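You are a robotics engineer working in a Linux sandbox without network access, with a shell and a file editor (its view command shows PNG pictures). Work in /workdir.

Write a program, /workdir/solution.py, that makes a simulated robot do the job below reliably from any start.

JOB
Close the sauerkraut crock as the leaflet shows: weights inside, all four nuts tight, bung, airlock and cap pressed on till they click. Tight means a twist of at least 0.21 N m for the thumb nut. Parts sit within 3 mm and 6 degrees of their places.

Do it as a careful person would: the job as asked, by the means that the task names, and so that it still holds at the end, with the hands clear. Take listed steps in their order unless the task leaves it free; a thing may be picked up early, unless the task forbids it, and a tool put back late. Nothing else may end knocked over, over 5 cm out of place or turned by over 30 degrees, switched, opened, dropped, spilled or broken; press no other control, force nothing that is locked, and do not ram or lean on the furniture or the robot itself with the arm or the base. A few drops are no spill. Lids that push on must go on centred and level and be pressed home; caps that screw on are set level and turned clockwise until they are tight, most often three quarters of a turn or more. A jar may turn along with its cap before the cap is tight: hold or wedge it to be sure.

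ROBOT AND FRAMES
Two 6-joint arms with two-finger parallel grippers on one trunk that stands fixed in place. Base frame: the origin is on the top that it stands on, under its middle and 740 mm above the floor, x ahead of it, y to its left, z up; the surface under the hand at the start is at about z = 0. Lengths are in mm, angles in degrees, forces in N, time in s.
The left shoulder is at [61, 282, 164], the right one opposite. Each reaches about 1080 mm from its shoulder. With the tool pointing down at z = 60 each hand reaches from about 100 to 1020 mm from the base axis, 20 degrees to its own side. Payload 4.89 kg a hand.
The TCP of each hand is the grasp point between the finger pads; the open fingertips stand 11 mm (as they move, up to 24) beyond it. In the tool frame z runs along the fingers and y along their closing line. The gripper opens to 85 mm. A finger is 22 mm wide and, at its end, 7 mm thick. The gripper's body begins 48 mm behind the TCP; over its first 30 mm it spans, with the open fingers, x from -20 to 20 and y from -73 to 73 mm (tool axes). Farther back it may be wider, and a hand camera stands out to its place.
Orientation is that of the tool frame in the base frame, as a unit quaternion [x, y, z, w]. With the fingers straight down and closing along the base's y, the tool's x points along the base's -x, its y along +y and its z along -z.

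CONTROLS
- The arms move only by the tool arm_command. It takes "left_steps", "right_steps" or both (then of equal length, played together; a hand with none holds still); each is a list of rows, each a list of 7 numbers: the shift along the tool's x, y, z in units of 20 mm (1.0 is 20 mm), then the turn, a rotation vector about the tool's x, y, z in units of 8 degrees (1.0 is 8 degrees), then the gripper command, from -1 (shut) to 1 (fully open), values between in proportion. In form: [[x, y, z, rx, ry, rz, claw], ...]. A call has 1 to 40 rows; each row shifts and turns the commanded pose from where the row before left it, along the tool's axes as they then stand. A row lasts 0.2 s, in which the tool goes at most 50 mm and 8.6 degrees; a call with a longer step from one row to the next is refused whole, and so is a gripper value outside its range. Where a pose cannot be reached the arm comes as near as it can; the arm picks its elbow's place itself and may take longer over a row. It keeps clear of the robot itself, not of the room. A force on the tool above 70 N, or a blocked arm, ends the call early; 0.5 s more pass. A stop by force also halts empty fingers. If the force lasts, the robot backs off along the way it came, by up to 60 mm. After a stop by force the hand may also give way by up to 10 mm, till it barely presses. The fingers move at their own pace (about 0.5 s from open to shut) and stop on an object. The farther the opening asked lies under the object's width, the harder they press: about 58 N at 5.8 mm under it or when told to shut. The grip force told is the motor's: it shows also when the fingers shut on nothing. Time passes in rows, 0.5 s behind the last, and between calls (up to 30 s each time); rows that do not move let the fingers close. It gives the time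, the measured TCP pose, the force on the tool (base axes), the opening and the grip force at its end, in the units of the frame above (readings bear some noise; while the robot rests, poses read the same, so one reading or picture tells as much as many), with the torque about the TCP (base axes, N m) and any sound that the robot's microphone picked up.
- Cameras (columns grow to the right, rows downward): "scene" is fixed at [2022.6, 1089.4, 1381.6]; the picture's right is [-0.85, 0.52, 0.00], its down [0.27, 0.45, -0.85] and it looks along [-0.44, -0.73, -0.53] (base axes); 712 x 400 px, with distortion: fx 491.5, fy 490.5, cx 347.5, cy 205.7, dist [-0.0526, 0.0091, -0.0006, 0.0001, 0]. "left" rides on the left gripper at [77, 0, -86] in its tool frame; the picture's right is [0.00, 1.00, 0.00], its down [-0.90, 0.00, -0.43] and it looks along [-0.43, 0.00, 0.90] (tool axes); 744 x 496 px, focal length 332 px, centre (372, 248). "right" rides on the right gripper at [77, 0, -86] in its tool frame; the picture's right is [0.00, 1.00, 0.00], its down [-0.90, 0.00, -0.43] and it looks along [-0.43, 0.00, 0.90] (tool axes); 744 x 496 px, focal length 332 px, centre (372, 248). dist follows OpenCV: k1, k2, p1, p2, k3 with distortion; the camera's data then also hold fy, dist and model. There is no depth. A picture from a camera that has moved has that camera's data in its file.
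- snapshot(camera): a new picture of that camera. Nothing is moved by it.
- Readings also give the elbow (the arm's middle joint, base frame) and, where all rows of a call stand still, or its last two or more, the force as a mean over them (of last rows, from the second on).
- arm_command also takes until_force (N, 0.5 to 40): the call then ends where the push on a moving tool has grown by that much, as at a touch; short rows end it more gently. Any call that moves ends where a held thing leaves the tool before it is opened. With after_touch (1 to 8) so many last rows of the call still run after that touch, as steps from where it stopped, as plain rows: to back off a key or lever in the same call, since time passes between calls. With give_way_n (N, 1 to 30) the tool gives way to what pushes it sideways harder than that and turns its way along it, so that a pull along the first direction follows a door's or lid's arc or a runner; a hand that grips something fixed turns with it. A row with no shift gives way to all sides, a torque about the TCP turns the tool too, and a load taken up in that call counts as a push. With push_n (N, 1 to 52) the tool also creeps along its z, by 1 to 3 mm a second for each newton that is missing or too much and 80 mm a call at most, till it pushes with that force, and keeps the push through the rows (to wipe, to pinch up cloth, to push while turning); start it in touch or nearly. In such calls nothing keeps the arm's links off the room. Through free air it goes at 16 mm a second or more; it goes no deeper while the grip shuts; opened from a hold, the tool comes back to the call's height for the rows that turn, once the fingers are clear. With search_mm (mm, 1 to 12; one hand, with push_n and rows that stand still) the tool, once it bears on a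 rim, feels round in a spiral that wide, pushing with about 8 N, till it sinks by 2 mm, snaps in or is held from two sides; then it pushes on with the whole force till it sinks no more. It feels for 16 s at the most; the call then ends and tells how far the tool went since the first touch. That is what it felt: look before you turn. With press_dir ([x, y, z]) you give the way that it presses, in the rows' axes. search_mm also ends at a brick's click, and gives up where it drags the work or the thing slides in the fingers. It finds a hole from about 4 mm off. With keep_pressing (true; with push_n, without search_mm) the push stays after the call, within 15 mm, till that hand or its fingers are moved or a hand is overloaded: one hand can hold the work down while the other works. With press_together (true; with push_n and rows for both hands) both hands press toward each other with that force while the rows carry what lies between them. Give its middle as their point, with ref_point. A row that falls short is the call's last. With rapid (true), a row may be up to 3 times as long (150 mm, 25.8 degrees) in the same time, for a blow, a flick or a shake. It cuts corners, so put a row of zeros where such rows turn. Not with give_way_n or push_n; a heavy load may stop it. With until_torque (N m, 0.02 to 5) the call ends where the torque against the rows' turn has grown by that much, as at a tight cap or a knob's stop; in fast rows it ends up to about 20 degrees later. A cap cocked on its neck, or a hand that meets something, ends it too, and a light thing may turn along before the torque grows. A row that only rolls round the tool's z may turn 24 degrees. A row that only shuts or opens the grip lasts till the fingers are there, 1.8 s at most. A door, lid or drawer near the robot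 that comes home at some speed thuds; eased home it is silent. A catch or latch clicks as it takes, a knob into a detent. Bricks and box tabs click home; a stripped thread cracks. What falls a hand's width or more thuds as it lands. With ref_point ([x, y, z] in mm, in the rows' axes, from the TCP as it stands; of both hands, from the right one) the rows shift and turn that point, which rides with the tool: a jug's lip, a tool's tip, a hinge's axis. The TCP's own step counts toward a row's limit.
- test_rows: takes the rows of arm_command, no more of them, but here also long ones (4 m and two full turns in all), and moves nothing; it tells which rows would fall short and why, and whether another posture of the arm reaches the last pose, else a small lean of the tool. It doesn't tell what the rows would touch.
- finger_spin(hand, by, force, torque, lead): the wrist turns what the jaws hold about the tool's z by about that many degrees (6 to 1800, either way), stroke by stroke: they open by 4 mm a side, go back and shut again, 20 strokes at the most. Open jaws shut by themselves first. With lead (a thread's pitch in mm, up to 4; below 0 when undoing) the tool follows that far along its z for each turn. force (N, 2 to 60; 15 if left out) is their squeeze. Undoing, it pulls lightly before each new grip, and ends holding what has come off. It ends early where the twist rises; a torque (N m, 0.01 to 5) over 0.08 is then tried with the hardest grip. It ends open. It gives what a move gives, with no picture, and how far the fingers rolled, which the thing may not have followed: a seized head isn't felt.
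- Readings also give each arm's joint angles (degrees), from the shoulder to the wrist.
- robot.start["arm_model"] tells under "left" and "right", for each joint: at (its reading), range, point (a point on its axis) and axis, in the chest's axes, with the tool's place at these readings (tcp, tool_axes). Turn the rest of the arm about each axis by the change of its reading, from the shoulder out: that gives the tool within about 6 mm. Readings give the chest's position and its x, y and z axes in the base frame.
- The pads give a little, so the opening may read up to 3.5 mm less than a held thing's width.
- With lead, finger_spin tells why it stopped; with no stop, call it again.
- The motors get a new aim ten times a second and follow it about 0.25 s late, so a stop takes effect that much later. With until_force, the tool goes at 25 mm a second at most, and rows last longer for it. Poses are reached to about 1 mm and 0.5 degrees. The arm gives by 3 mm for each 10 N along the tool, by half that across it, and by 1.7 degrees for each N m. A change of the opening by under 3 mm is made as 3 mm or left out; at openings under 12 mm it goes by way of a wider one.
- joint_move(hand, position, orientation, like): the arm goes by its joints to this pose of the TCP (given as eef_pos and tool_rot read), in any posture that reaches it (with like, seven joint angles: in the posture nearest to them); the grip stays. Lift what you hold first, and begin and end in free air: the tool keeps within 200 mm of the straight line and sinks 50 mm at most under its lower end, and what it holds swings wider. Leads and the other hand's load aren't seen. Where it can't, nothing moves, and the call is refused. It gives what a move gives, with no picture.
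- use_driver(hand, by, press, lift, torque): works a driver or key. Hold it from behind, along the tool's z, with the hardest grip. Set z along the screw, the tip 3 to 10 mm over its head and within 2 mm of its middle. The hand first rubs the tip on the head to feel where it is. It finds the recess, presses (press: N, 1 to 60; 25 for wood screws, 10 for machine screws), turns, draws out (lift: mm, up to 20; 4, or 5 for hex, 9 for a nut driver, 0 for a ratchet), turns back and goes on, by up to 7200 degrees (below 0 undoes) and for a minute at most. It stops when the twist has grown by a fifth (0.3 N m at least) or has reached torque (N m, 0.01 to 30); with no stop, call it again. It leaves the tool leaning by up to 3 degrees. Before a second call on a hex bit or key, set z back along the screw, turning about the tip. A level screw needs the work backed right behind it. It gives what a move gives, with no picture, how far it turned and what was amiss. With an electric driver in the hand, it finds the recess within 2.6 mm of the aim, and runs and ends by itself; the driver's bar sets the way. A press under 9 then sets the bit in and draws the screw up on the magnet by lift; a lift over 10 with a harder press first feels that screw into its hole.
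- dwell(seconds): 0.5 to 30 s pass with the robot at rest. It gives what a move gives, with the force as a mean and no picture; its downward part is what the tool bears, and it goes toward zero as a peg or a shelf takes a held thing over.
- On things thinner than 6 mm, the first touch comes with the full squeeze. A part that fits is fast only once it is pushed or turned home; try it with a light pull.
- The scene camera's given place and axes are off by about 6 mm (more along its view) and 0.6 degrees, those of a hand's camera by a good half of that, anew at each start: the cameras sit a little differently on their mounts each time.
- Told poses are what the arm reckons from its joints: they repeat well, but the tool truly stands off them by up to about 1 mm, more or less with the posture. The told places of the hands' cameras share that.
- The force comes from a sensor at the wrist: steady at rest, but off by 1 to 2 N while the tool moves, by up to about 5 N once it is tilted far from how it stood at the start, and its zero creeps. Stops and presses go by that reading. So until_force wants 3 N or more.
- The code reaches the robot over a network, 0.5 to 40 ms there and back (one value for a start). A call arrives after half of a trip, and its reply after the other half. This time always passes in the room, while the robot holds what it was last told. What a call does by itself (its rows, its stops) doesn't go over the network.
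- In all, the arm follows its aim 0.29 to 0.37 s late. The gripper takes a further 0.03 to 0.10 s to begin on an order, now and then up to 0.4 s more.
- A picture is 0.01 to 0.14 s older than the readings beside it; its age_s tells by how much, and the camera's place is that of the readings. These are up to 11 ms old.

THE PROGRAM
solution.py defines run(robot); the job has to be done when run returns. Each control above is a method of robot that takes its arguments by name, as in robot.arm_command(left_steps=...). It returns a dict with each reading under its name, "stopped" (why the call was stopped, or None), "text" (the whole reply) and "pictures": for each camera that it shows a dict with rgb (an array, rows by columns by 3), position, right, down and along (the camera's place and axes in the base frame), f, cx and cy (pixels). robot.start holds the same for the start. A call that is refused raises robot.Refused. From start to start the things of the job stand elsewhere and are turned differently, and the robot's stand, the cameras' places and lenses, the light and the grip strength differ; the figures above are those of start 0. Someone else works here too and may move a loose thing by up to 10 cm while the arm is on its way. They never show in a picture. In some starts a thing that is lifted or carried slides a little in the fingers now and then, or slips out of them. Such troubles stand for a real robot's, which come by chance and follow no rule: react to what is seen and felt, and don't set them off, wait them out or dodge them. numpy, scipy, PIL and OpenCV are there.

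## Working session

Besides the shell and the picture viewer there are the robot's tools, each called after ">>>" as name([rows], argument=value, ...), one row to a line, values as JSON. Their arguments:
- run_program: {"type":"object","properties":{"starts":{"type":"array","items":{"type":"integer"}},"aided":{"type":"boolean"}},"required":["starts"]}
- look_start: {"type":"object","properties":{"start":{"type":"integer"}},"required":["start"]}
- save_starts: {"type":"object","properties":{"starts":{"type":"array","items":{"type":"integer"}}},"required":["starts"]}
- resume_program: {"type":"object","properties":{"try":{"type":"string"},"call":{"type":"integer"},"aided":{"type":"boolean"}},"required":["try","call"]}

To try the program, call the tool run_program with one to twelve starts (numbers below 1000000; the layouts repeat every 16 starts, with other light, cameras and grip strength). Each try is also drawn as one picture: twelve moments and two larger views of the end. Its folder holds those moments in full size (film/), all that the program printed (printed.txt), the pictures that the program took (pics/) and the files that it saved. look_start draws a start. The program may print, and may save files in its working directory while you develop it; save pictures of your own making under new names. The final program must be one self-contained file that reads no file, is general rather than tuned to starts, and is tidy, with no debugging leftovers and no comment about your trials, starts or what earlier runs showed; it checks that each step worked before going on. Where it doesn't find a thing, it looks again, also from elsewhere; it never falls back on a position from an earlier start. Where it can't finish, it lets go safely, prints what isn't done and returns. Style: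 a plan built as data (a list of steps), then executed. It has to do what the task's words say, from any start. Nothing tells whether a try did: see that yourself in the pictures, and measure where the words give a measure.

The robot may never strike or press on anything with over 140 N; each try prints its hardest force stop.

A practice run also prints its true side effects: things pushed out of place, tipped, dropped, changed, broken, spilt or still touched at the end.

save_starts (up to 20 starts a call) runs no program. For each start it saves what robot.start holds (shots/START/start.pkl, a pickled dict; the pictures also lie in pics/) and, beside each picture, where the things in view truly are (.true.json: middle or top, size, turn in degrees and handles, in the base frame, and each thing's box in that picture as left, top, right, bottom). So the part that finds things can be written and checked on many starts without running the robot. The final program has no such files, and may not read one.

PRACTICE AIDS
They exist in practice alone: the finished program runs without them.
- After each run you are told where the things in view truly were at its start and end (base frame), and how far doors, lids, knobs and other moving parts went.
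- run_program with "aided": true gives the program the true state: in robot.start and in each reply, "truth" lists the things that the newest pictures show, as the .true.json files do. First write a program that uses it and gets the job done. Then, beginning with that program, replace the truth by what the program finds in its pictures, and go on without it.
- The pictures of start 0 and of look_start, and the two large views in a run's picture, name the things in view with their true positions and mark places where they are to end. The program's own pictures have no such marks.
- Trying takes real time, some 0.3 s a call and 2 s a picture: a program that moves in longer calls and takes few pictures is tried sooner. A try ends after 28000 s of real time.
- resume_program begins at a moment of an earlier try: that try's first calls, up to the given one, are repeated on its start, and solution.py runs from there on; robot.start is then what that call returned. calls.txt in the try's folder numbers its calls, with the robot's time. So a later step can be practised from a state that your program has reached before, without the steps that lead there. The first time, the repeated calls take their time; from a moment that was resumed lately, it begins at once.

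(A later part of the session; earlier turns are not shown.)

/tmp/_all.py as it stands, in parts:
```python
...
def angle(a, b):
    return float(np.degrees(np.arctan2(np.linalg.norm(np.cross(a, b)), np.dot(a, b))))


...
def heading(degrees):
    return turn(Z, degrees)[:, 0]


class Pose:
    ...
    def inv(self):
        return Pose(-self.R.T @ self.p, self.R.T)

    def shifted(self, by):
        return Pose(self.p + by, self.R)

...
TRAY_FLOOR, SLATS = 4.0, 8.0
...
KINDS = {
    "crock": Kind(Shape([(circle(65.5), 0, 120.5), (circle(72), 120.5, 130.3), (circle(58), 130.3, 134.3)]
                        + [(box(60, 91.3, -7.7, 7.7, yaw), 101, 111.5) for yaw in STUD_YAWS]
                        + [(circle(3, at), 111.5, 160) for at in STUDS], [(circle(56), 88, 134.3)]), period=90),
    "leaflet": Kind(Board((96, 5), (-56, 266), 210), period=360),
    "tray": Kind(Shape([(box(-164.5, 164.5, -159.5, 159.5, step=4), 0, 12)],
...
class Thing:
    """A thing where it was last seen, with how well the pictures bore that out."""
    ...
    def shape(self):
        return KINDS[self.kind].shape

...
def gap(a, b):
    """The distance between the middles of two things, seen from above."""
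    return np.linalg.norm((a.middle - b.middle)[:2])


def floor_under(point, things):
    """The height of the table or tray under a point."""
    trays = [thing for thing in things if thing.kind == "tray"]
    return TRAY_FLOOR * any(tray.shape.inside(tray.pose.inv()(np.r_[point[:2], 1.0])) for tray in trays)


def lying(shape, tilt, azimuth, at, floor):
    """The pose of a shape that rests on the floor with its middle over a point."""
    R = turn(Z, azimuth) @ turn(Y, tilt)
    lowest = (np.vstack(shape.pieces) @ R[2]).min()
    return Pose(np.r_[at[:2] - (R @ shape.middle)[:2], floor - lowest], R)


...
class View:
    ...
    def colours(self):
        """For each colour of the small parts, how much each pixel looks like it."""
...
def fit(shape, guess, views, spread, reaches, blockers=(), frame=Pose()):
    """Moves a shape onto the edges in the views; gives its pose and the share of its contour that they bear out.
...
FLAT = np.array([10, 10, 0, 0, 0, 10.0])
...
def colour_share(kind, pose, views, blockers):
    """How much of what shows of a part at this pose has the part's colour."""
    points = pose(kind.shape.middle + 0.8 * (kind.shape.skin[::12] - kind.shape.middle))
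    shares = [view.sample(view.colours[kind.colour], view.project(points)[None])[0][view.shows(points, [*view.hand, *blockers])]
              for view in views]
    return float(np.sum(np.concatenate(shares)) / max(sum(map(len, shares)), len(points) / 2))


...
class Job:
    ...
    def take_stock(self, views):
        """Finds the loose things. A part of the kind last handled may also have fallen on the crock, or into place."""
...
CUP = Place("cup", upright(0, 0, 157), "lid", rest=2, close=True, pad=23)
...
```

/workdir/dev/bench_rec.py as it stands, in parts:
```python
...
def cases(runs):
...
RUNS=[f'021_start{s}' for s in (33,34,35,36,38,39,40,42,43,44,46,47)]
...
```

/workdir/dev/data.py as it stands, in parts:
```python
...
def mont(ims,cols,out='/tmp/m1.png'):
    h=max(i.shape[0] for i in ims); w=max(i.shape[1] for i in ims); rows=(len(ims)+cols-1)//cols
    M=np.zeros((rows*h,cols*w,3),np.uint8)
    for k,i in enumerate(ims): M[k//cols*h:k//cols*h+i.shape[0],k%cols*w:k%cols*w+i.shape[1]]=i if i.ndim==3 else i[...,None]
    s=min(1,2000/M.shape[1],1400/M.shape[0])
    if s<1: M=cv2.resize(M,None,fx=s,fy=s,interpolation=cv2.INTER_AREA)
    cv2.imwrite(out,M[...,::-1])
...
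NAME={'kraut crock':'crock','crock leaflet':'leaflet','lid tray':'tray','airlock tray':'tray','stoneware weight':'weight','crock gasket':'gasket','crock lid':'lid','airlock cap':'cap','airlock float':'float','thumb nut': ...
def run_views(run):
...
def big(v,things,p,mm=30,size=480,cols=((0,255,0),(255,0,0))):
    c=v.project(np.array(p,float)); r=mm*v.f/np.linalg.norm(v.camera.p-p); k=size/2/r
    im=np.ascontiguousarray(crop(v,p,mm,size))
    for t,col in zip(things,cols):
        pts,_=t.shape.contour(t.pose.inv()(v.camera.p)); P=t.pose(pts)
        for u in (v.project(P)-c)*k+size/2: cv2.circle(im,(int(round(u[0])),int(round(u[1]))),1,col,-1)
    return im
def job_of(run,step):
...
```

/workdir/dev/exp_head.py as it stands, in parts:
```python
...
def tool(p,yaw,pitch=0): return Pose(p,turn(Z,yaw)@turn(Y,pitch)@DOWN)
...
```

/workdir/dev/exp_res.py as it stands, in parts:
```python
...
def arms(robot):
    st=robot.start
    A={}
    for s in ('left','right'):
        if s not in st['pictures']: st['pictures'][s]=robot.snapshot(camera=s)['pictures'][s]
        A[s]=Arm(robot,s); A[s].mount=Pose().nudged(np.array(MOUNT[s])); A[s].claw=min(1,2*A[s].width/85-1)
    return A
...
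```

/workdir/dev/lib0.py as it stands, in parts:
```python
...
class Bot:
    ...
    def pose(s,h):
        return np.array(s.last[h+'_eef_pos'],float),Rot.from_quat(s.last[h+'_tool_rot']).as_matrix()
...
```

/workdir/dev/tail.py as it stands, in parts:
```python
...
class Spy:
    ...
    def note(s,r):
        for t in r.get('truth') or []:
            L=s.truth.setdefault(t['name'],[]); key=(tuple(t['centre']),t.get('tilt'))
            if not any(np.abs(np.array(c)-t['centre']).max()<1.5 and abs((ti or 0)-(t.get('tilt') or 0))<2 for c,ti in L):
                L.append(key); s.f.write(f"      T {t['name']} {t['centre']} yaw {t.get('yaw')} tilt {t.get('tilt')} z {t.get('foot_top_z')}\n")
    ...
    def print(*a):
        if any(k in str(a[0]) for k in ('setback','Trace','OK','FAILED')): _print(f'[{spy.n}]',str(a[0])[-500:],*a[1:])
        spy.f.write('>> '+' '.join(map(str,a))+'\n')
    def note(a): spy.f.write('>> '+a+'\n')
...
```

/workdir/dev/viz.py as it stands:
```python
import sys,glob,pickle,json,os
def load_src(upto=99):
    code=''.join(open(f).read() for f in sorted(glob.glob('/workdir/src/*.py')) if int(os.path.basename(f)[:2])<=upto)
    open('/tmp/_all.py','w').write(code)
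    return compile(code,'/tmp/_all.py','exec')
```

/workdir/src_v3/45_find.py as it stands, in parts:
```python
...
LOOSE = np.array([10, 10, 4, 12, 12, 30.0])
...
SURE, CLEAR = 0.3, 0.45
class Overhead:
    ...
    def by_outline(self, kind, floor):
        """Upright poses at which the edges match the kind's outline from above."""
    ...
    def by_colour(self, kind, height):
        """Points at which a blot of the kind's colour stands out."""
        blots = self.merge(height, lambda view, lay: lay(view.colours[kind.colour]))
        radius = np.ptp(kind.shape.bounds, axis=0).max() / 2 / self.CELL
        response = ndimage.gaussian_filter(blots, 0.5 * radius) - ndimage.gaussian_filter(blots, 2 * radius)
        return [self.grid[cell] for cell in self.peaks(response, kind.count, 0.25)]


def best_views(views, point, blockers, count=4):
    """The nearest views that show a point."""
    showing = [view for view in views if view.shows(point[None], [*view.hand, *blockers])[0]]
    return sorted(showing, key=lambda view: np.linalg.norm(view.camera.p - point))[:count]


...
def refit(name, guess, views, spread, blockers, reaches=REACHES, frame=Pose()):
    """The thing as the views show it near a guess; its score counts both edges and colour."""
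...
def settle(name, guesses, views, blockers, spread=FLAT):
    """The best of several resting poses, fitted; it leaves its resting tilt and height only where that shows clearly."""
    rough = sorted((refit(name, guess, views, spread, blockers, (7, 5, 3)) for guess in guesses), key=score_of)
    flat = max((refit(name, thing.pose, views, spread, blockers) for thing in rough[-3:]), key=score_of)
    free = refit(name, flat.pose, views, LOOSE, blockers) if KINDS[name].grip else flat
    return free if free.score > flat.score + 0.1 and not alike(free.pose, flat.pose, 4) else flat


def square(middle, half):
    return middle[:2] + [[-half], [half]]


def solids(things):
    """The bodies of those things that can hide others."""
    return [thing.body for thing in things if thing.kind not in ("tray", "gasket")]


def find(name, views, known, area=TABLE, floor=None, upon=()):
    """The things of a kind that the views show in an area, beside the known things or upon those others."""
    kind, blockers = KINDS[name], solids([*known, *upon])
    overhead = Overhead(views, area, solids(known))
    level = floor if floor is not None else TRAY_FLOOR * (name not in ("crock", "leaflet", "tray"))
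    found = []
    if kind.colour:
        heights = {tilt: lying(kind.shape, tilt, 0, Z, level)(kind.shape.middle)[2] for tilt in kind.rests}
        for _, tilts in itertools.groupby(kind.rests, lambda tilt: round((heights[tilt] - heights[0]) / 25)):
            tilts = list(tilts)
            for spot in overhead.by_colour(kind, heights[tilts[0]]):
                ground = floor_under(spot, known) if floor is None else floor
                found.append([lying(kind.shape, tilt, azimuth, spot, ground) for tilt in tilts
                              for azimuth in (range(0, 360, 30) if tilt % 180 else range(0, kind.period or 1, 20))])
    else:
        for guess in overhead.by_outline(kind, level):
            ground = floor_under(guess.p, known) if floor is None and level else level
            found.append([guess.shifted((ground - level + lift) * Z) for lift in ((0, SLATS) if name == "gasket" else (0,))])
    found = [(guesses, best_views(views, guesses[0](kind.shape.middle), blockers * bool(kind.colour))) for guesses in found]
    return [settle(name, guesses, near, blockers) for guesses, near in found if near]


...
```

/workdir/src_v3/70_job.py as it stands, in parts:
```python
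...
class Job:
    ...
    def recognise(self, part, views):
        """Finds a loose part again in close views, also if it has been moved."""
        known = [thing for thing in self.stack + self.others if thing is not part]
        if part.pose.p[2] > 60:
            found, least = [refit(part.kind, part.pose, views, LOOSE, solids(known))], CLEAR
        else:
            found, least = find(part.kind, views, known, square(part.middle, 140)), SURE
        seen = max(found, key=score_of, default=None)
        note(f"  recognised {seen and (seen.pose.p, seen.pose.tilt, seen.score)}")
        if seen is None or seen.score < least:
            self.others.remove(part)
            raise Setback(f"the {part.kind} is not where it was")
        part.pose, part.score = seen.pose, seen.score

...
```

View /tmp/m1.png

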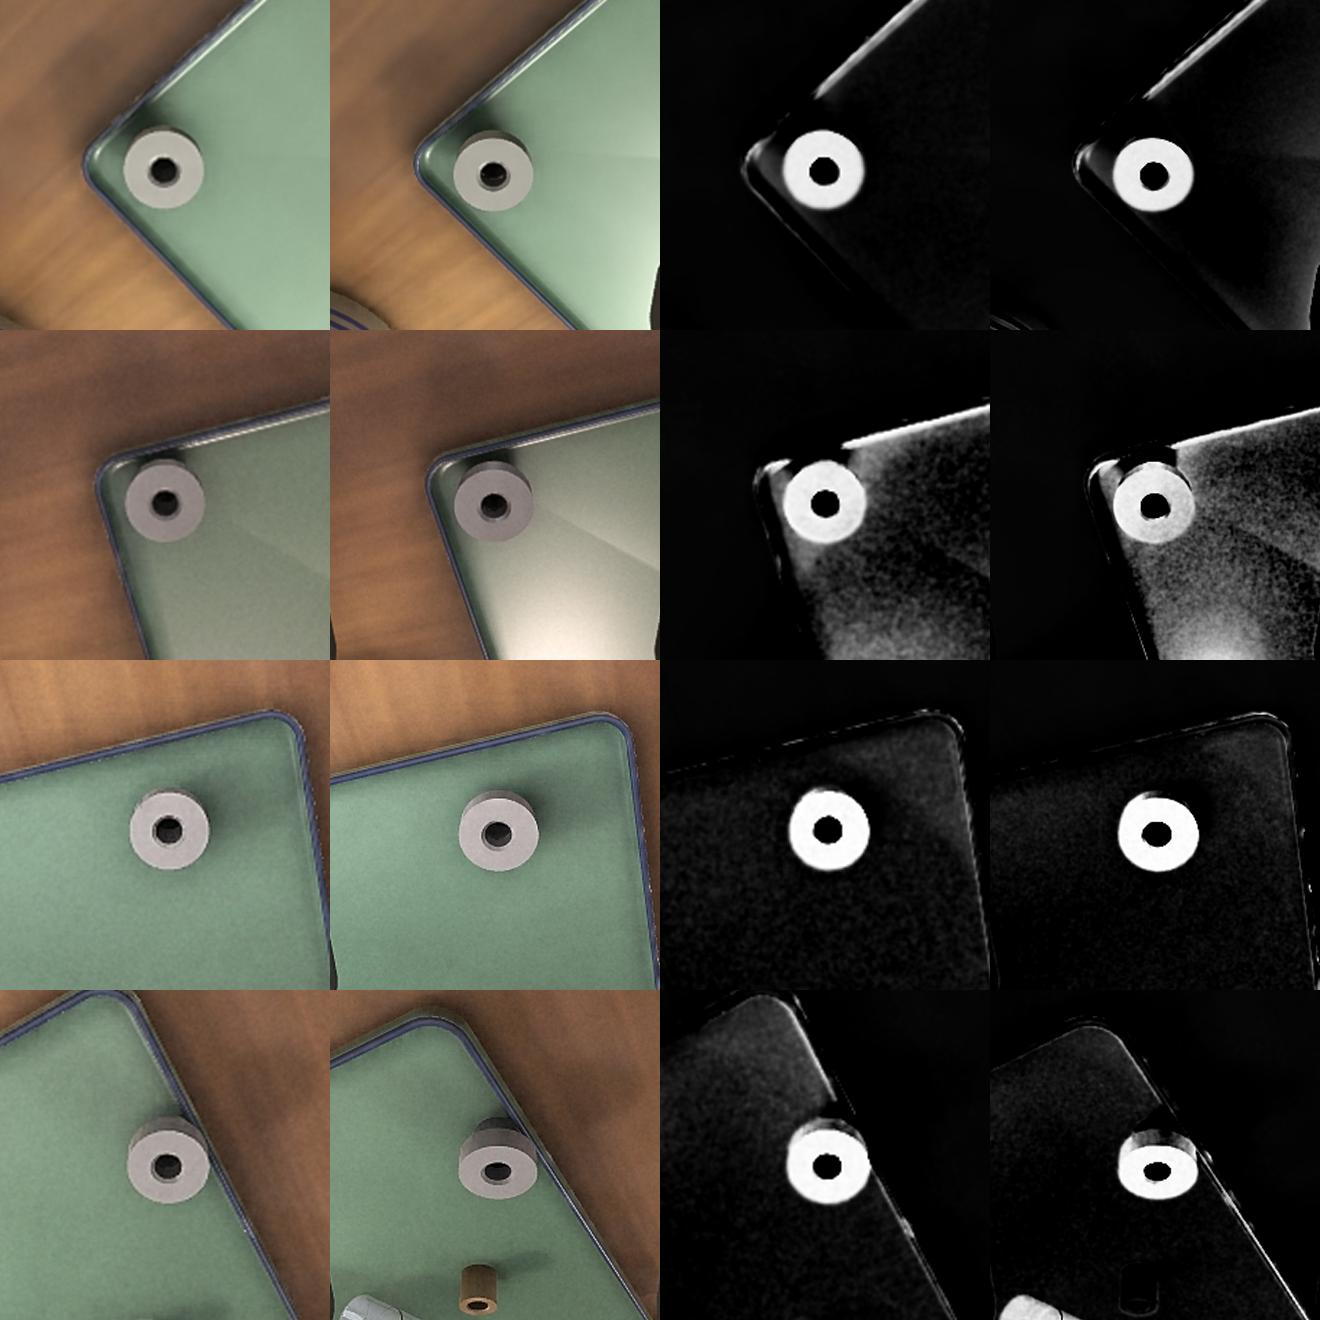

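```bash
cd /workdir; cat dev/build.py; python3 - <<'E'
import re
p='src/45_find.py'; s=open(p).read()
old='''                found.append([lying(kind.shape, tilt, azimuth, spot, ground) for tilt in tilts
                              for azimuth in (range(0, 360, 30) if tilt % 180 else range(0, kind.period or 1, 20))])
'''
new='''                found.append([pose for tilt in tilts for pose in resting_near(kind.shape, tilt, spot, ground)])
'''
assert old in s; s=s.replace(old,new)
old='''def square(middle, half):'''
new='''def resting_near(shape, tilt, spot, floor):
    """First guesses for a part near a spot: turned all ways if it lies, and spread about if it stands."""
    if tilt % 180:
        return [lying(shape, tilt, azimuth, spot, floor) for azimuth in range(0, 360, 30)]
    return [lying(shape, tilt, 80 * i, spot + min(7, 3 * i) * heading(137 * i)[:2], floor) for i in range(9)]


def square(middle, half):'''
s=s.replace(old,new); open(p,'w').write(s)
p='src/70_job.py'; s=open(p).read()
old='''        if part.pose.p[2] > 60:
            found, least = [refit(part.kind, part.pose, views, LOOSE, solids(known))], CLEAR
        else:
            found, least = find(part.kind, views, known, square(part.middle, 140)), SURE
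        seen = max(found, key=score_of, default=None)
        note(f"  recognised {seen and (seen.pose.p, seen.pose.tilt, seen.score)}")
        if seen is None or seen.score < least:
'''
new='''        if part.pose.p[2] > 60:
            seen, least = refit(part.kind, part.pose, views, LOOSE, solids(known)), CLEAR
        else:
            unmoved = settle(part.kind, [part.pose], views, solids(known))
            seen, least = max([unmoved, *find(part.kind, views, known, square(part.middle, 140))], key=score_of), SURE
        note(f"  recognised {seen.pose.p} tilt {seen.pose.tilt:.0f} ({seen.score:.2f})")
        if seen.score < least:
'''
assert old in s; s=s.replace(old,new); open(p,'w').write(s)
E
export OMP_NUM_THREADS=1; (python3 dev/bench_rec.py bung,cup -v > /tmp/b1.txt 2>&1 &) ; python3 dev/bench_rec.py nut,float,cap -v > /tmp/b2.txt 2>&1; sleep 5; grep -c . /tmp/b1.txt; grep -E "BAD|bung" /tmp/b1.txt; grep BAD /tmp/b2.txt; awk '{print $2,$10}' /tmp/b2.txt | sort | awk '{a[$1]=a[$1]" "$2} END{for(k in a)print k,a[k]}'
```

```text
"""build.py [final] | [stop=N] [resume=runs/xxx:step]"""
import sys,glob,pickle
code=''.join(open(f).read() for f in sorted(glob.glob('/workdir/src/*.py')))
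A=dict(a.split('=') if '=' in a else (a,1) for a in sys.argv[1:])
if 'final' in A: code=''.join(l for l in code.splitlines(True) if not l.lstrip().startswith('note('))
else:
    res=None
    if 'resume' in A:
        d,st=A['resume'].split(':'); res=(f'/workdir/runs/{d}/state.pkl',int(st)); print('resume at call',pickle.load(open(res[0],'rb'))[int(st)][0])
    code+=f"\nRESUME={res!r}\nSTOP={A.get('stop')}\n"+open('/workdir/dev/tail.py').read()
    if 'extra' in A: code+=open(A['extra']).read()
compile(code,'solution.py','exec'); open('/workdir/solution.py','w').write(code); print(len(code.split('\n')),'lines')
43
021_start33 bung [386, 388] err 0.7 tilt 0/0 score 0.85 1 t 0.8 
021_start33 bung [422, 424] err 1.4 tilt 0/0 score 0.83 1 t 0.8 
021_start33 bung [468, 470] err 1.8 tilt 0/0 score 0.83 1 t 0.9 
021_start33 bung [514, 516] err 1.8 tilt 0/0 score 0.80 1 t 0.9 
021_start33 bung [560, 562] err 0.8 tilt 0/0 score 0.84 1 t 0.9 
021_start34 bung [391, 393] err 0.7 tilt 0/0 score 0.73 5 t 3.6 
021_start35 bung [381, 383] err 0.8 tilt 0/0 score 0.78 5 t 4.1 
021_start35 cup [422, 424] err 165.9 tilt 0/90 score 0.19 4 t 2.0 BAD
021_start36 bung [390, 392] err 1.2 tilt 0/0 score 0.81 2 t 1.8 
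021_start36 bung [426, 428] err 1.4 tilt 0/0 score 0.84 2 t 1.8 
021_start36 bung [430, 432] err 1.4 tilt 0/0 score 0.80 1 t 0.9 
021_start38 bung [418, 420] err 1.2 tilt 0/0 score 0.74 1 t 0.9 
021_start39 bung [385, 387] err 0.9 tilt 0/0 score 0.82 2 t 1.7 
021_start40 bung [386, 388] err 0.5 tilt 0/0 score 0.86 3 t 2.7 
021_start42 bung [384, 386] err 0.9 tilt 0/0 score 0.78 2 t 1.5 
021_start42 bung [388, 390] err 12.6 tilt 68/0 score 0.41 2 t 1.5 BAD
021_start42 bung [435, 437] err 1.1 tilt 0/0 score 0.76 2 t 1.6 
021_start43 bung [395, 397] err 0.8 tilt 0/0 score 0.78 4 t 2.8 
021_start43 bung [399, 401] err 12.1 tilt 68/0 score 0.47 3 t 1.7 BAD
021_start43 bung [403, 405] err 1.0 tilt 0/0 score 0.78 2 t 1.6 
021_start44 bung [393, 395] err 0.8 tilt 0/0 score 0.80 4 t 3.2 
021_start44 bung [429, 431] err 1.7 tilt 0/0 score 0.81 2 t 1.9 
021_start46 bung [382, 384] err 0.9 tilt 0/0 score 0.81 4 t 4.0 
021_start46 bung [417, 419] err 1.3 tilt 0/0 score 0.82 5 t 4.9 
021_start47 bung [384, 386] err 0.5 tilt 0/0 score 0.81 4 t 3.5 
021_start47 cup [427, 429] err 133.0 tilt 90/90 score 0.19 4 t 2.8 BAD
021_start47 cup [456, 458] err 138.4 tilt 90/90 score 0.22 4 t 2.5 BAD
021_start47 cup [485, 487] err 138.0 tilt 90/90 score 0.21 4 t 2.7 BAD
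021_start47 cup [514, 516] err 138.1 tilt 90/90 score 0.19 4 t 2.7 BAD
021_start47 cup [543, 545] err 138.2 tilt 90/90 score 0.22 4 t 2.8 BAD
cap  0.75 0.79 0.81 0.85 0.87 0.87 0.88 0.90 0.90 0.93
nut  0.61 0.67 0.67 0.67 0.68 0.68 0.69 0.71 0.71 0.71 0.72 0.72 0.73 0.74 0.74 0.74 0.75 0.75 0.75 0.75 0.75 0.76 0.76 0.76 0.76 0.76 0.77 0.78 0.78 0.78 0.78 0.79 0.80 0.80 0.80 0.81 0.81 0.81 0.82 0.82 0.82 0.82 0.82 0.83 0.84 0.85 0.85 0.87 0.87
float  0.70 0.76 0.76 0.77 0.77 0.78 0.79 0.80 0.81 0.81 0.82 0.82 0.83 0.84 0.84 0.90 0.90 0.90 0.92 0.93
```

```bash
cd /workdir; python3 - <<'E'
p='src/45_find.py'; s=open(p).read()
old=s[s.index('def resting_near'):s.index('def square(')]
s=s.replace(old,'')
old=s[s.index("    found = []\n    if kind.colour:"):s.index("    found = [(guesses, best_views(")]
new='''    def ground(point):
        return floor_under(point, known) if floor is None and level else level

    found = [[guess.shifted((ground(guess.p) - level + lift) * Z) for lift in ((0, SLATS) if name == "gasket" else (0,))]
             for guess in overhead.by_outline(kind, level)]
    if kind.colour:
        heights = {tilt: lying(kind.shape, tilt, 0, Z, level)(kind.shape.middle)[2] for tilt in kind.rests}
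        for _, tilts in itertools.groupby(kind.rests, lambda tilt: round((heights[tilt] - heights[0]) / 25)):
            tilts = list(tilts)
            found += [[lying(kind.shape, tilt, azimuth, spot, ground(spot)) for tilt in tilts
                       for azimuth in (range(0, 360, 30) if tilt % 180 else range(0, kind.period or 1, 20))]
                      for spot in overhead.by_colour(kind, heights[tilts[0]])]
'''
s=s.replace(old,"\n"+new); open(p,'w').write(s)
E
sed -n '/^def find(/,/^def label/p' src/45_find.py
export OMP_NUM_THREADS=1; (python3 dev/bench_rec.py bung,cup -v > /tmp/b1.txt 2>&1 &) ; python3 dev/bench_rec.py nut,float,cap -v > /tmp/b2.txt 2>&1; sleep 5; grep -c . /tmp/b1.txt; grep -E "BAD" /tmp/b1.txt; grep BAD /tmp/b2.txt; cat /tmp/b1.txt /tmp/b2.txt| awk '{print $2,$10}'  | sort | awk '{a[$1]=a[$1]" "$2} END{for(k in a)print k,a[k]}'
```

```text
def find(name, views, known, area=TABLE, floor=None, upon=()):
    """The things of a kind that the views show in an area, beside the known things or upon those others."""
    kind, blockers = KINDS[name], solids([*known, *upon])
    overhead = Overhead(views, area, solids(known))
    level = floor if floor is not None else TRAY_FLOOR * (name not in ("crock", "leaflet", "tray"))

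    def ground(point):
        return floor_under(point, known) if floor is None and level else level

    found = [[guess.shifted((ground(guess.p) - level + lift) * Z) for lift in ((0, SLATS) if name == "gasket" else (0,))]
             for guess in overhead.by_outline(kind, level)]
    if kind.colour:
        heights = {tilt: lying(kind.shape, tilt, 0, Z, level)(kind.shape.middle)[2] for tilt in kind.rests}
        for _, tilts in itertools.groupby(kind.rests, lambda tilt: round((heights[tilt] - heights[0]) / 25)):
            tilts = list(tilts)
            found += [[lying(kind.shape, tilt, azimuth, spot, ground(spot)) for tilt in tilts
                       for azimuth in (range(0, 360, 30) if tilt % 180 else range(0, kind.period or 1, 20))]
                      for spot in overhead.by_colour(kind, heights[tilts[0]])]
    found = [(guesses, best_views(views, guesses[0](kind.shape.middle), blockers * bool(kind.colour))) for guesses in found]
    return [settle(name, guesses, near, blockers) for guesses, near in found if near]


def label_side(crock, views):
43
021_start35 cup [422, 424] err 174.1 tilt 90/90 score 0.16 6 t 1.8 BAD
021_start47 cup [427, 429] err 121.2 tilt 0/90 score 0.26 9 t 2.7 BAD
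021_start47 cup [456, 458] err 120.6 tilt 0/90 score 0.29 7 t 2.2 BAD
021_start47 cup [485, 487] err 119.6 tilt 0/90 score 0.27 6 t 2.2 BAD
021_start47 cup [514, 516] err 118.3 tilt 0/90 score 0.23 9 t 2.7 BAD
021_start47 cup [543, 545] err 120.9 tilt 0/90 score 0.27 6 t 2.2 BAD
bung  0.69 0.73 0.73 0.76 0.76 0.77 0.77 0.78 0.78 0.79 0.80 0.80 0.80 0.80 0.80 0.81 0.81 0.82 0.83 0.83 0.84 0.84 0.84 0.84
cap  0.75 0.78 0.81 0.84 0.86 0.87 0.88 0.90 0.90 0.93
nut  0.61 0.66 0.67 0.67 0.67 0.68 0.69 0.70 0.71 0.71 0.71 0.71 0.74 0.74 0.74 0.74 0.75 0.75 0.75 0.75 0.75 0.75 0.75 0.76 0.76 0.77 0.77 0.77 0.77 0.78 0.78 0.79 0.79 0.80 0.80 0.81 0.81 0.81 0.82 0.82 0.82 0.82 0.82 0.83 0.83 0.85 0.85 0.86 0.87
cup  0.16 0.23 0.26 0.27 0.27 0.29 0.43 0.45 0.50 0.56 0.63 0.65 0.66 0.66 0.67 0.68 0.68 0.71 0.75
float  0.70 0.76 0.76 0.76 0.77 0.78 0.78 0.79 0.79 0.80 0.80 0.81 0.83 0.83 0.84 0.89 0.89 0.90 0.92 0.93
```

```bash
cd /workdir; cat > dev/t_cup.py <<'E'
import sys; sys.path.insert(0,'/workdir/dev')
from bench_rec import *
ims=[]
for run,step,kind,sn,T,l in cases(['021_start47','021_start46','021_start33','021_start35','021_start44']):
    if kind!='cup' or sn[0] in (456,485,514,543,422): continue
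    job=job_of(run,step); V=run_views(run); views=[V[n]() for n in sn]
    part=[t for t in job.others if t.kind==kind][0]; known=[t for t in job.stack+job.others if t is not part]
    seen=max([settle(kind,[part.pose],views,solids(known)),*find(kind,views,known,square(part.middle,140))],key=score_of)
    print(run,part.score,seen.score,fit(seen.shape,seen.pose,views,FLAT,(2,),solids(known))[1],colour_share(KINDS['cup'],seen.pose,views,solids(known)),seen.pose.tilt,seen.pose(seen.shape.bounds.mean(0)),T[-1])
    ims.append(big(views[1],[seen],seen.middle,60,400))
    v=views[1]; keep=v.colours['pale']; v.rgb=np.uint8(255*np.dstack([keep]*3)); ims.append(big(v,[],seen.middle,60,400))
mont(ims,4)
E
export OMP_NUM_THREADS=1; python3 dev/t_cup.py
```

```text
021_start47 0.5432920125922186 0.3942500124133665 0.39458096734220416 0.665061891078949 90.00000319578398 [459.1 350.5  20.8] (array([459., 351.,  21.]), 90.0)
021_start46 0.5125250999742366 0.4253727103977008 0.42859285032353894 0.8722531795501709 90.00000034105517 [508.4 314.8  20.8] (array([509., 312.,  21.]), 90.0)
021_start33 0.7175260303056775 0.4514941229483315 0.4512117117981395 0.6393741965293884 6.100776419470628e-07 [400.  425.2  42. ] (array([401., 425.,  42.]), 0.0)
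021_start35 0.5540062692103165 0.49574482183219537 0.49522731171073275 0.6437947750091553 90.000000581278 [474.1 311.   20.8] (array([475., 312.,  21.]), 90.0)
021_start44 0.529065502933869 0.5561193859738285 0.554235132725485 0.6601821184158325 89.4622164419118 [441.5 383.   20. ] (array([444., 384.,  21.]), 90.0)
```

View /tmp/m1.png

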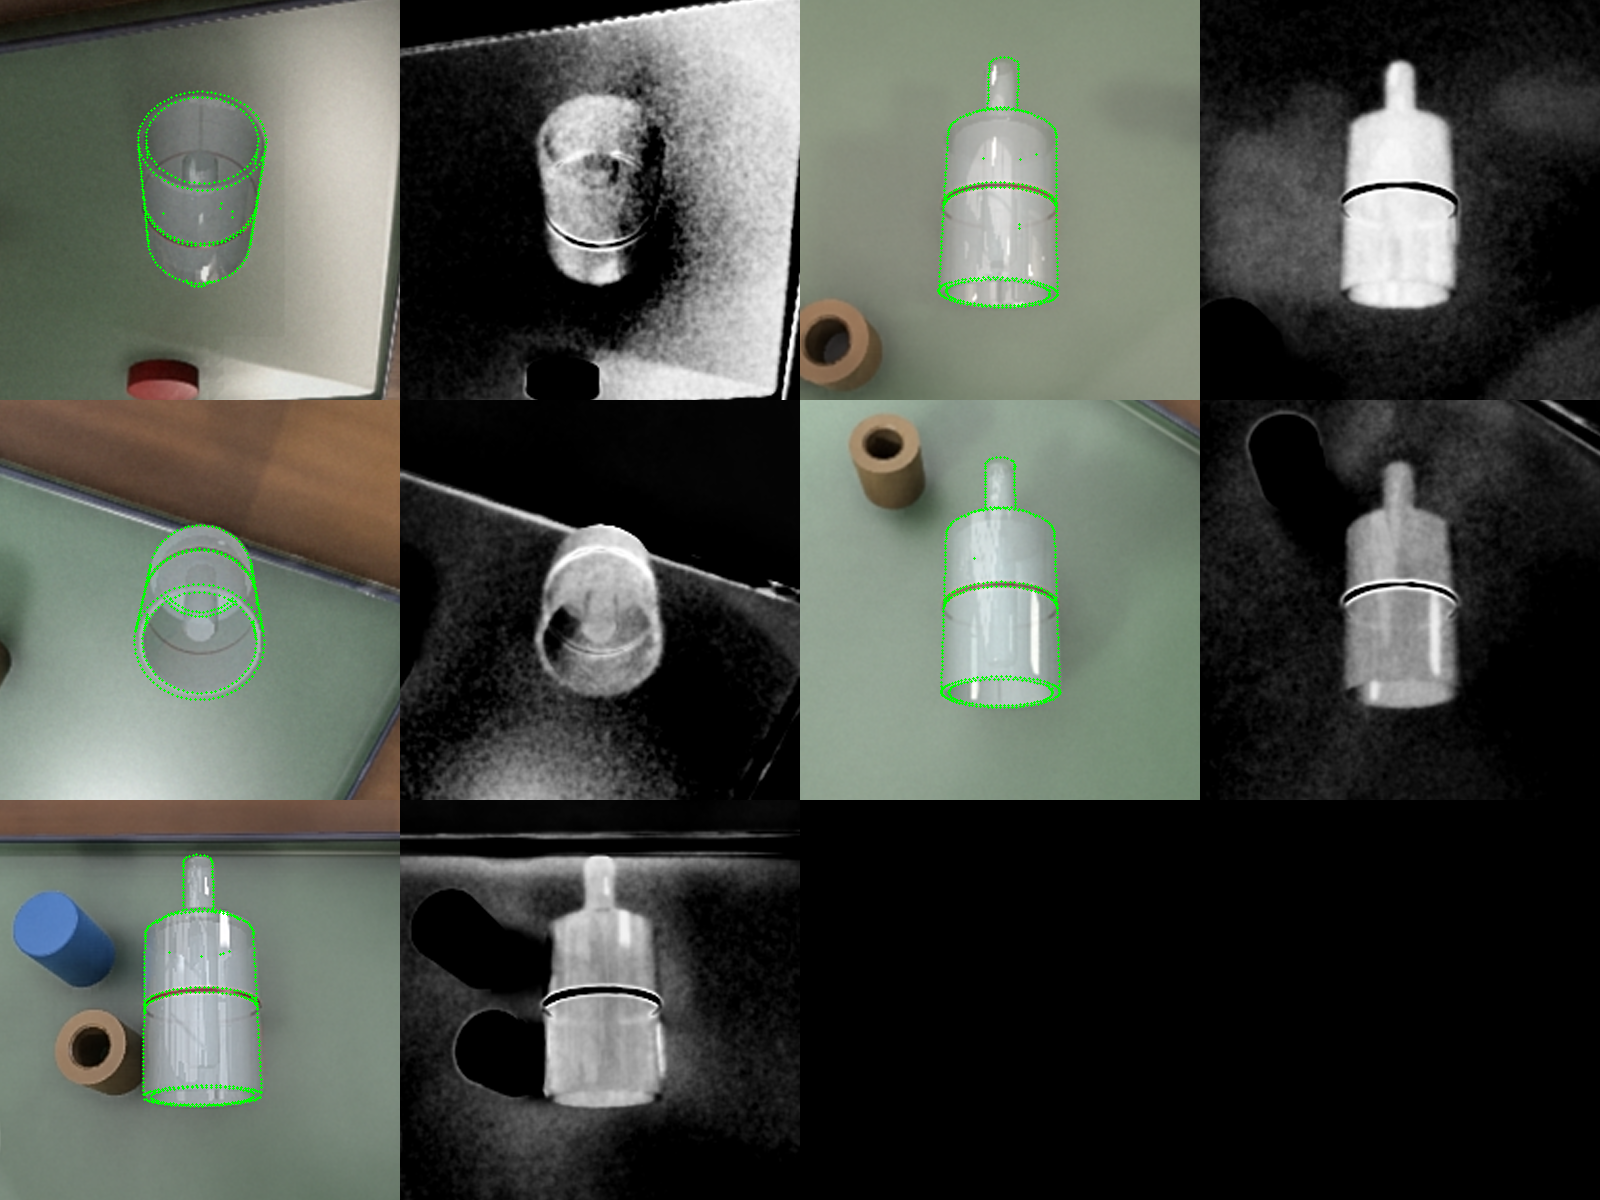

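```bash
cd /workdir; cat > dev/t_null.py <<'E'
import sys; sys.path.insert(0,'/workdir/dev')
from bench_rec import *
rng=np.random.default_rng(0); R={}
for run,step,kind,sn,T,l in cases(RUNS):
    if kind=='nut' and step!=6: continue
    job=job_of(run,step); V=run_views(run); views=[V[n]() for n in sn]
    parts=[t for t in job.others if t.kind==kind]
    if not parts: continue
    part=min(parts,key=lambda t:np.linalg.norm(t.middle-views[1].tool(70*Z))); known=[t for t in job.stack+job.others if t is not part]
    R.setdefault(kind+' true',[]).append(settle(kind,[part.pose],views,solids(known)).score)
    for k in range(6):
        pose=part.pose.shifted(rng.uniform(25,100)*heading(rng.uniform(0,360)))
        t=Thing(kind,pose)
        if min(gap(t,o) for o in known if o.kind!='tray')<35: continue
        s=settle(kind,[pose],views,solids(known))
        if gap(s,part)>6: R.setdefault(kind+' null',[]).append(s.score)
for k,v in sorted(R.items()): print(k,len(v),np.round(np.percentile(v,[0,5,50,95,100]),2).tolist())
E
cat > dev/bench_survey.py <<'E'
import sys; sys.path.insert(0,'/workdir/dev')
from data import *
import re,ast,time
for run in sys.argv[1:]:
    L=open(f'/workdir/runs/{run}/trace.txt').read().split('==== step 1 ')[0].split('\n')
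    snaps=[int(l.split()[0]) for l in L if re.match(r'\d+ snap',l)][-10:]
    truth=[(NAME[m[1]],np.array(ast.literal_eval(m[2])),m[4]) for m in (re.match(r'\s+T (.*?) (\[.*?\]) yaw (\S+) tilt (\S+)',l) for l in L) if m and m[1] in NAME]
    job=job_of(run,1); V=run_views(run); views=[V[n]() for i,n in enumerate(snaps) if i not in (0,2)]
    for v in views[2:]: v.mount=job.arms[v.side=='right'].mount
    job.others=[t for t in job.others if t.kind=='leaflet']; t0=time.time(); job.take_stock(views); out=[]
    for t in job.others:
        if t.kind in ('leaflet','stand','tray'): continue
        c=t.pose(t.shape.bounds.mean(0)); e=min((np.linalg.norm(c-p) for k,p,_ in truth if k==t.kind),default=99)
        if e>4 or t.score<0.5: out.append(f'{t.kind} e={e:.0f} s={t.score:.2f}')
    print(run,len(job.others),f'{time.time()-t0:.0f}s',out,flush=True)
E
export OMP_NUM_THREADS=1; (python3 dev/t_null.py > /tmp/b1.txt 2>&1 &) ; python3 dev/bench_survey.py $(cd runs; ls -d 021* 020*); cat /tmp/b1.txt
```

```text
020_start11 16 26s []
020_start4 16 25s ['cup e=1 s=0.43']
020_start9 16 24s ['gasket e=7 s=0.52', 'lid e=2 s=0.49', 'weight e=1 s=0.48', 'nut e=1 s=0.49']
021_start33 16 23s ['gasket e=5 s=0.57']
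021_start34 16 24s ['weight e=1 s=0.48', 'weight e=3 s=0.40']
021_start35 16 20s []
021_start36 16 23s []
021_start38 16 23s ['cup e=2 s=0.39']
021_start39 16 22s ['float e=9 s=0.70', 'cup e=1 s=0.46']
021_start40 16 22s ['gasket e=8 s=0.50']
021_start42 16 23s ['gasket e=12 s=0.51']
021_start43 16 22s []
021_start44 16 22s ['cup e=2 s=0.46']
021_start46 16 20s []
021_start47 16 23s []
bung null 138 [0.0, 0.0, 0.0, 0.09, 0.2]
bung true 24 [0.0, 0.7, 0.8, 0.84, 0.84]
cap null 60 [0.0, 0.0, 0.0, 0.0, 0.02]
cap true 10 [0.75, 0.76, 0.87, 0.91, 0.92]
cup null 99 [0.0, 0.0, 0.01, 0.12, 0.38]
cup true 19 [0.05, 0.36, 0.55, 0.71, 0.75]
float null 107 [0.0, 0.0, 0.0, 0.0, 0.22]
float true 20 [0.0, 0.67, 0.79, 0.92, 0.93]
gasket null 72 [0.04, 0.06, 0.1, 0.19, 0.22]
gasket true 12 [0.72, 0.73, 0.79, 0.83, 0.84]
lid null 72 [0.05, 0.07, 0.09, 0.13, 0.14]
lid true 12 [0.63, 0.67, 0.73, 0.76, 0.76]
nut null 60 [0.0, 0.0, 0.0, 0.02, 0.05]
nut true 12 [0.71, 0.73, 0.82, 0.85, 0.86]
weight null 144 [0.05, 0.06, 0.12, 0.22, 0.31]
weight true 24 [0.5, 0.51, 0.57, 0.66, 0.68]
```

```bash
cd /workdir; cat > dev/final_err.py <<'E'
import sys,re,ast,glob,numpy as np
for run in sys.argv[1:]:
    L=open(f'/workdir/runs/{run}/trace.txt').read().split('\n')
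    T={}
    for l in L:
        m=re.match(r'\s+T (.*?) (\[.*?\]) yaw (\S+) tilt (\S+)',l)
        if m: T[m[1]]=(np.array(ast.literal_eval(m[2])),m[4])
    c=T['kraut crock'][0]
    print(run,' '.join(f"{k.split()[-1]} {(T[k][0]-[*c[:2],0]).round().astype(int).tolist()}" for k in ('crock gasket','crock lid','rubber bung','airlock cup','airlock float','airlock cap')))
E
python3 dev/final_err.py $(cd runs; ls -d 021*); for s in 33 34 35 36 38 39 40 42 43 44 46; do echo "== $s" $(awk '/put the float/{f=1} /press the cap/{f=0} f' runs/021_start$s/trace.txt | grep -E "in hand|touch at|float: off|setback" | cut -c4- | tr -s ' ' | tr '\n' ';' | cut -c1-420); done; ls runs/021_start46
```

```text
021_start33 gasket [-1, 0, 134] lid [1, 0, 152] bung [0, -1, 167] cup [1, 0, 196] float [0, 1, 211] cap [0, 0, 230]
021_start34 gasket [0, 0, 134] lid [0, 0, 153] bung [-1, 0, 167] cup [-1, 0, 196] float [-2, -1, 211] cap [-1, 0, 230]
021_start35 gasket [0, -1, 134] lid [0, 0, 152] bung [-1, -1, 167] cup [-1, -1, 196] float [-2, 1, 211] cap [-1, 0, 230]
021_start36 gasket [-1, 0, 134] lid [0, 0, 152] bung [-1, -1, 167] cup [0, -2, 196] float [-1, 0, 211] cap [-1, 0, 230]
021_start38 gasket [-2, 0, 134] lid [-1, 0, 152] bung [-2, 0, 165] cup [-2, 0, 196] float [-38, 399, 273] cap [118, 336, 10]
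021_start39 gasket [0, 0, 134] lid [0, 0, 152] bung [-1, -1, 167] cup [0, -1, 196] float [0, -1, 211] cap [-1, -1, 230]
021_start40 gasket [0, -1, 134] lid [1, -1, 152] bung [1, -1, 167] cup [1, -2, 196] float [0, -1, 211] cap [1, -2, 230]
021_start42 gasket [-1, 1, 133] lid [0, 1, 152] bung [-1, 0, 167] cup [-1, 1, 196] float [-2, 1, 211] cap [-1, 1, 230]
021_start43 gasket [2, 0, 134] lid [1, 0, 152] bung [0, 1, 165] cup [0, 1, 196] float [0, 0, 211] cap [0, 1, 230]
021_start44 gasket [0, 0, 134] lid [0, 1, 152] bung [-1, 2, 167] cup [-1, 2, 196] float [-2, 2, 211] cap [-1, 2, 230]
021_start46 gasket [0, -1, 133] lid [-2, 0, 152] bung [-1, 0, 167] cup [-1, 0, 196] float [-3, 2, 211] cap [-1, 0, 230]
021_start47 gasket [0, 0, 133] lid [-2, 0, 152] bung [-1, 0, 165] cup [-12, 387, 21] float [47, 229, 20] cap [169, 331, 10]
== 33 setback: the fingers missed the float; float: off by [ -32. 221.6 -191. ], tilt 0.0, turn 0.0 (0.76); in hand [-0. -0. 1. -0. -0. -0.] (0.60); touch at [ 0.2 0.4 -1.8]; float: off by [-0.3 1.3 -0.9], tilt 0.0, turn 0.0 (0.86);
== 34 in hand [-0. 0. 0.2 0. -0. -0. ] (0.76); touch at [-0.1 0.1 -0.2]; float: off by [-1. -0.3 -0.3], tilt 0.0, turn 0.0 (0.70);
== 35 in hand [-0. -0. 0.7 0. -0. -0. ] (0.65); touch at [-0.4 -0.3 -0.8]; float: off by [-1.2 1.2 -0.7], tilt 0.0, turn 0.0 (0.84);
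== 36 in hand [ 0. -0. 0.7 -0. -0. -0. ] (0.63); touch at [-0. -0.1 -1.3]; float: off by [-0.2 0.9 -0.1], tilt 0.0, turn 0.0 (0.81);
== 38 setback: the float cannot reach its place as it is held; float: off by [ -36.9 398.3 -191. ], tilt 0.0, turn 0.0 (0.85); setback: the float cannot reach its place as it is held; float: off by [ -38.2 398.4 -191. ], tilt 0.0, turn 0.0 (0.89); setback: the float cannot reach its place as it is held; float: off by [ -37.4 397.8 -191. ], tilt 0.0, turn 0.0 (0.80); setback: the float cannot reach its place as it is held;
== 39 in hand [ 0. -0. 0. -0. -0. 0.] (0.75); touch at [ 0.5 -0.2 -0.2]; float: off by [ 0.1 0. -0. ], tilt 0.0, turn 0.0 (0.78);
== 40 setback: the float cannot reach its place as it is held; float: off by [ 71.1 400.9 -191. ], tilt 0.0, turn 0.0 (0.92); setback: the float cannot reach its place as it is held; float: off by [ 72.2 402.1 -191. ], tilt 0.0, turn 0.0 (0.92); setback: the float cannot reach its place as it is held; float: off by [ 72.7 401.7 -191. ], tilt 0.0, turn 0.0 (0.89); in hand [ 0. 0. 0.2 0. -0. -0. ] (0.71); touch at [-0. 0.3
== 42 in hand [-0. -0. 0.3 0. -0. 0. ] (0.70); touch at [ 0.2 0.1 -0.3]; float: off by [-0.9 0.5 0.5], tilt 0.0, turn 0.0 (0.83);
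== 43 in hand [ 0. 0. -0. 0. 0. -0.] (0.64); touch at [ 0.2 -0.7 -0.7]; float: off by [ 0.2 -0.6 -1.4], tilt 0.0, turn 0.0 (0.82);
== 44 setback: the float cannot reach its place as it is held; float: off by [-129.6 276. -191. ], tilt 0.0, turn 0.0 (0.72); in hand [ 0. -0. 0.2 0. -0. -0. ] (0.71); touch at [-0.2 -0.1 -0.1]; float: off by [-1.2 0.3 0.3], tilt 0.0, turn 0.0 (0.82);
== 46 in hand [-0. -0. 0.5 -0. -0. -0. ] (0.66); touch at [-0.8 0.4 -0.3]; float: off by [-1.9 1.8 0. ], tilt 0.0, turn 0.0 (0.83);
calls.txt
film
film.png
pics
printed.txt
solution.py
state.pkl
trace.txt
views.pkl
```

```bash
cd /workdir; cat > dev/t_float.py <<'E'
import sys; sys.path.insert(0,'/workdir/dev')
from data import *
import re
ims=[]
for s in (33,34,35,36,39,40,42,43,44,46):
    run=f'021_start{s}'; txt=open(f'/workdir/runs/{run}/trace.txt').read(); txt=txt.split('put the float')[1].split('press the cap')[0]
    off=np.array(re.findall(r'float: off by \[(.*?)\]',txt)[-1].split(),float); touch=np.array(re.findall(r'touch at \[(.*?)\]',txt)[-1].split(),float)
    V=run_views(run); n=max(k for k,v in V.items() if v.held=='float'); v=V[n]()
    tr=re.findall(r'track cup \[(.*?)\] \((.*?)\)',txt)
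    print(s,v.side,'lean %.0f'%angle(v.tool.axis,-Z),'tool x',v.tool.R[:2,0],'resid in tool',(v.tool.R.T@np.r_[(off-touch)[:2],0])[:2],'held',v.tool.inv()(v.held.pose(31*Z)),tr[-2:])
    job=job_of(run,14); cup=job.fitted[CUP]
    ims.append(big(v,[v.held,cup],v.held.pose(-5*Z),45,400))
mont(ims,5)
E
export OMP_NUM_THREADS=1; python3 dev/t_float.py
```

```text
33 left lean 0 tool x [-0.8  0.6] resid in tool [0.9 0.5] held [-0.2 -0.2 16.4] [(' 0.   0.3 -0.7', '0.52'), (' 0.2 -0.2 -0.6', '0.61')]
34 left lean 0 tool x [-1.   0.1] resid in tool [ 0.9 -0.5] held [-0.8  0.2 16.4] [('-0.4 -0.3 -3.7', '0.48'), (' 0.2  0.1 -7.9', '0.53')]
35 left lean 1 tool x [-0.9  0.4] resid in tool [1.4 1. ] held [-0.5 -0.1 16.2] [('-0.7  0.7 -1. ', '0.45'), (' 0.9 -0.7 -2.6', '0.56')]
36 left lean 0 tool x [-0.7  0.7] resid in tool [0.9 0.5] held [-0.6  0.  16.6] [('-0.2  0.6 -4. ', '0.52'), (' 0.2 -0.7 -3.2', '0.66')]
39 left lean 15 tool x [-0.9  0.3] resid in tool [0.4 0.1] held [ 0.8  0.2 19.1] [(' 0.2 -0.1 -1.9', '0.62'), ('-0.3 -0.1 -1. ', '0.66')]
40 left lean 1 tool x [-1.   0.3] resid in tool [ 1.1 -0.4] held [-0.3  0.1 16.3] [('-0.3 -0.5  1.4', '0.53'), (' 0.6 -0.2 -2.5', '0.62')]
42 left lean 0 tool x [-0.7  0.7] resid in tool [ 1.  -0.5] held [-0.7  0.2 16.1] [('-0.2  0.3 -0.3', '0.56'), (' 0.1 -0.3 -0.7', '0.68')]
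43 left lean 1 tool x [-0.8  0.6] resid in tool [0.1 0.1] held [ 0.   0.1 16.9] [('-0.4  0.3 -0.6', '0.55'), (' 0.4 -0.3 -1.4', '0.63')]
44 left lean 0 tool x [-0.9  0.5] resid in tool [ 1.1 -0.2] held [-0.4  0.1 16.3] [(' 0.4  0.9 -3.6', '0.57'), (' 0.5 -0.2 -4.2', '0.67')]
46 left lean 0 tool x [-0.6  0.8] resid in tool [ 1.8 -0. ] held [-1.4  0.  16.6] [('-0.3  0.3 -0.7', '0.53'), (' 0.3 -0.6 -1.6', '0.60')]
```

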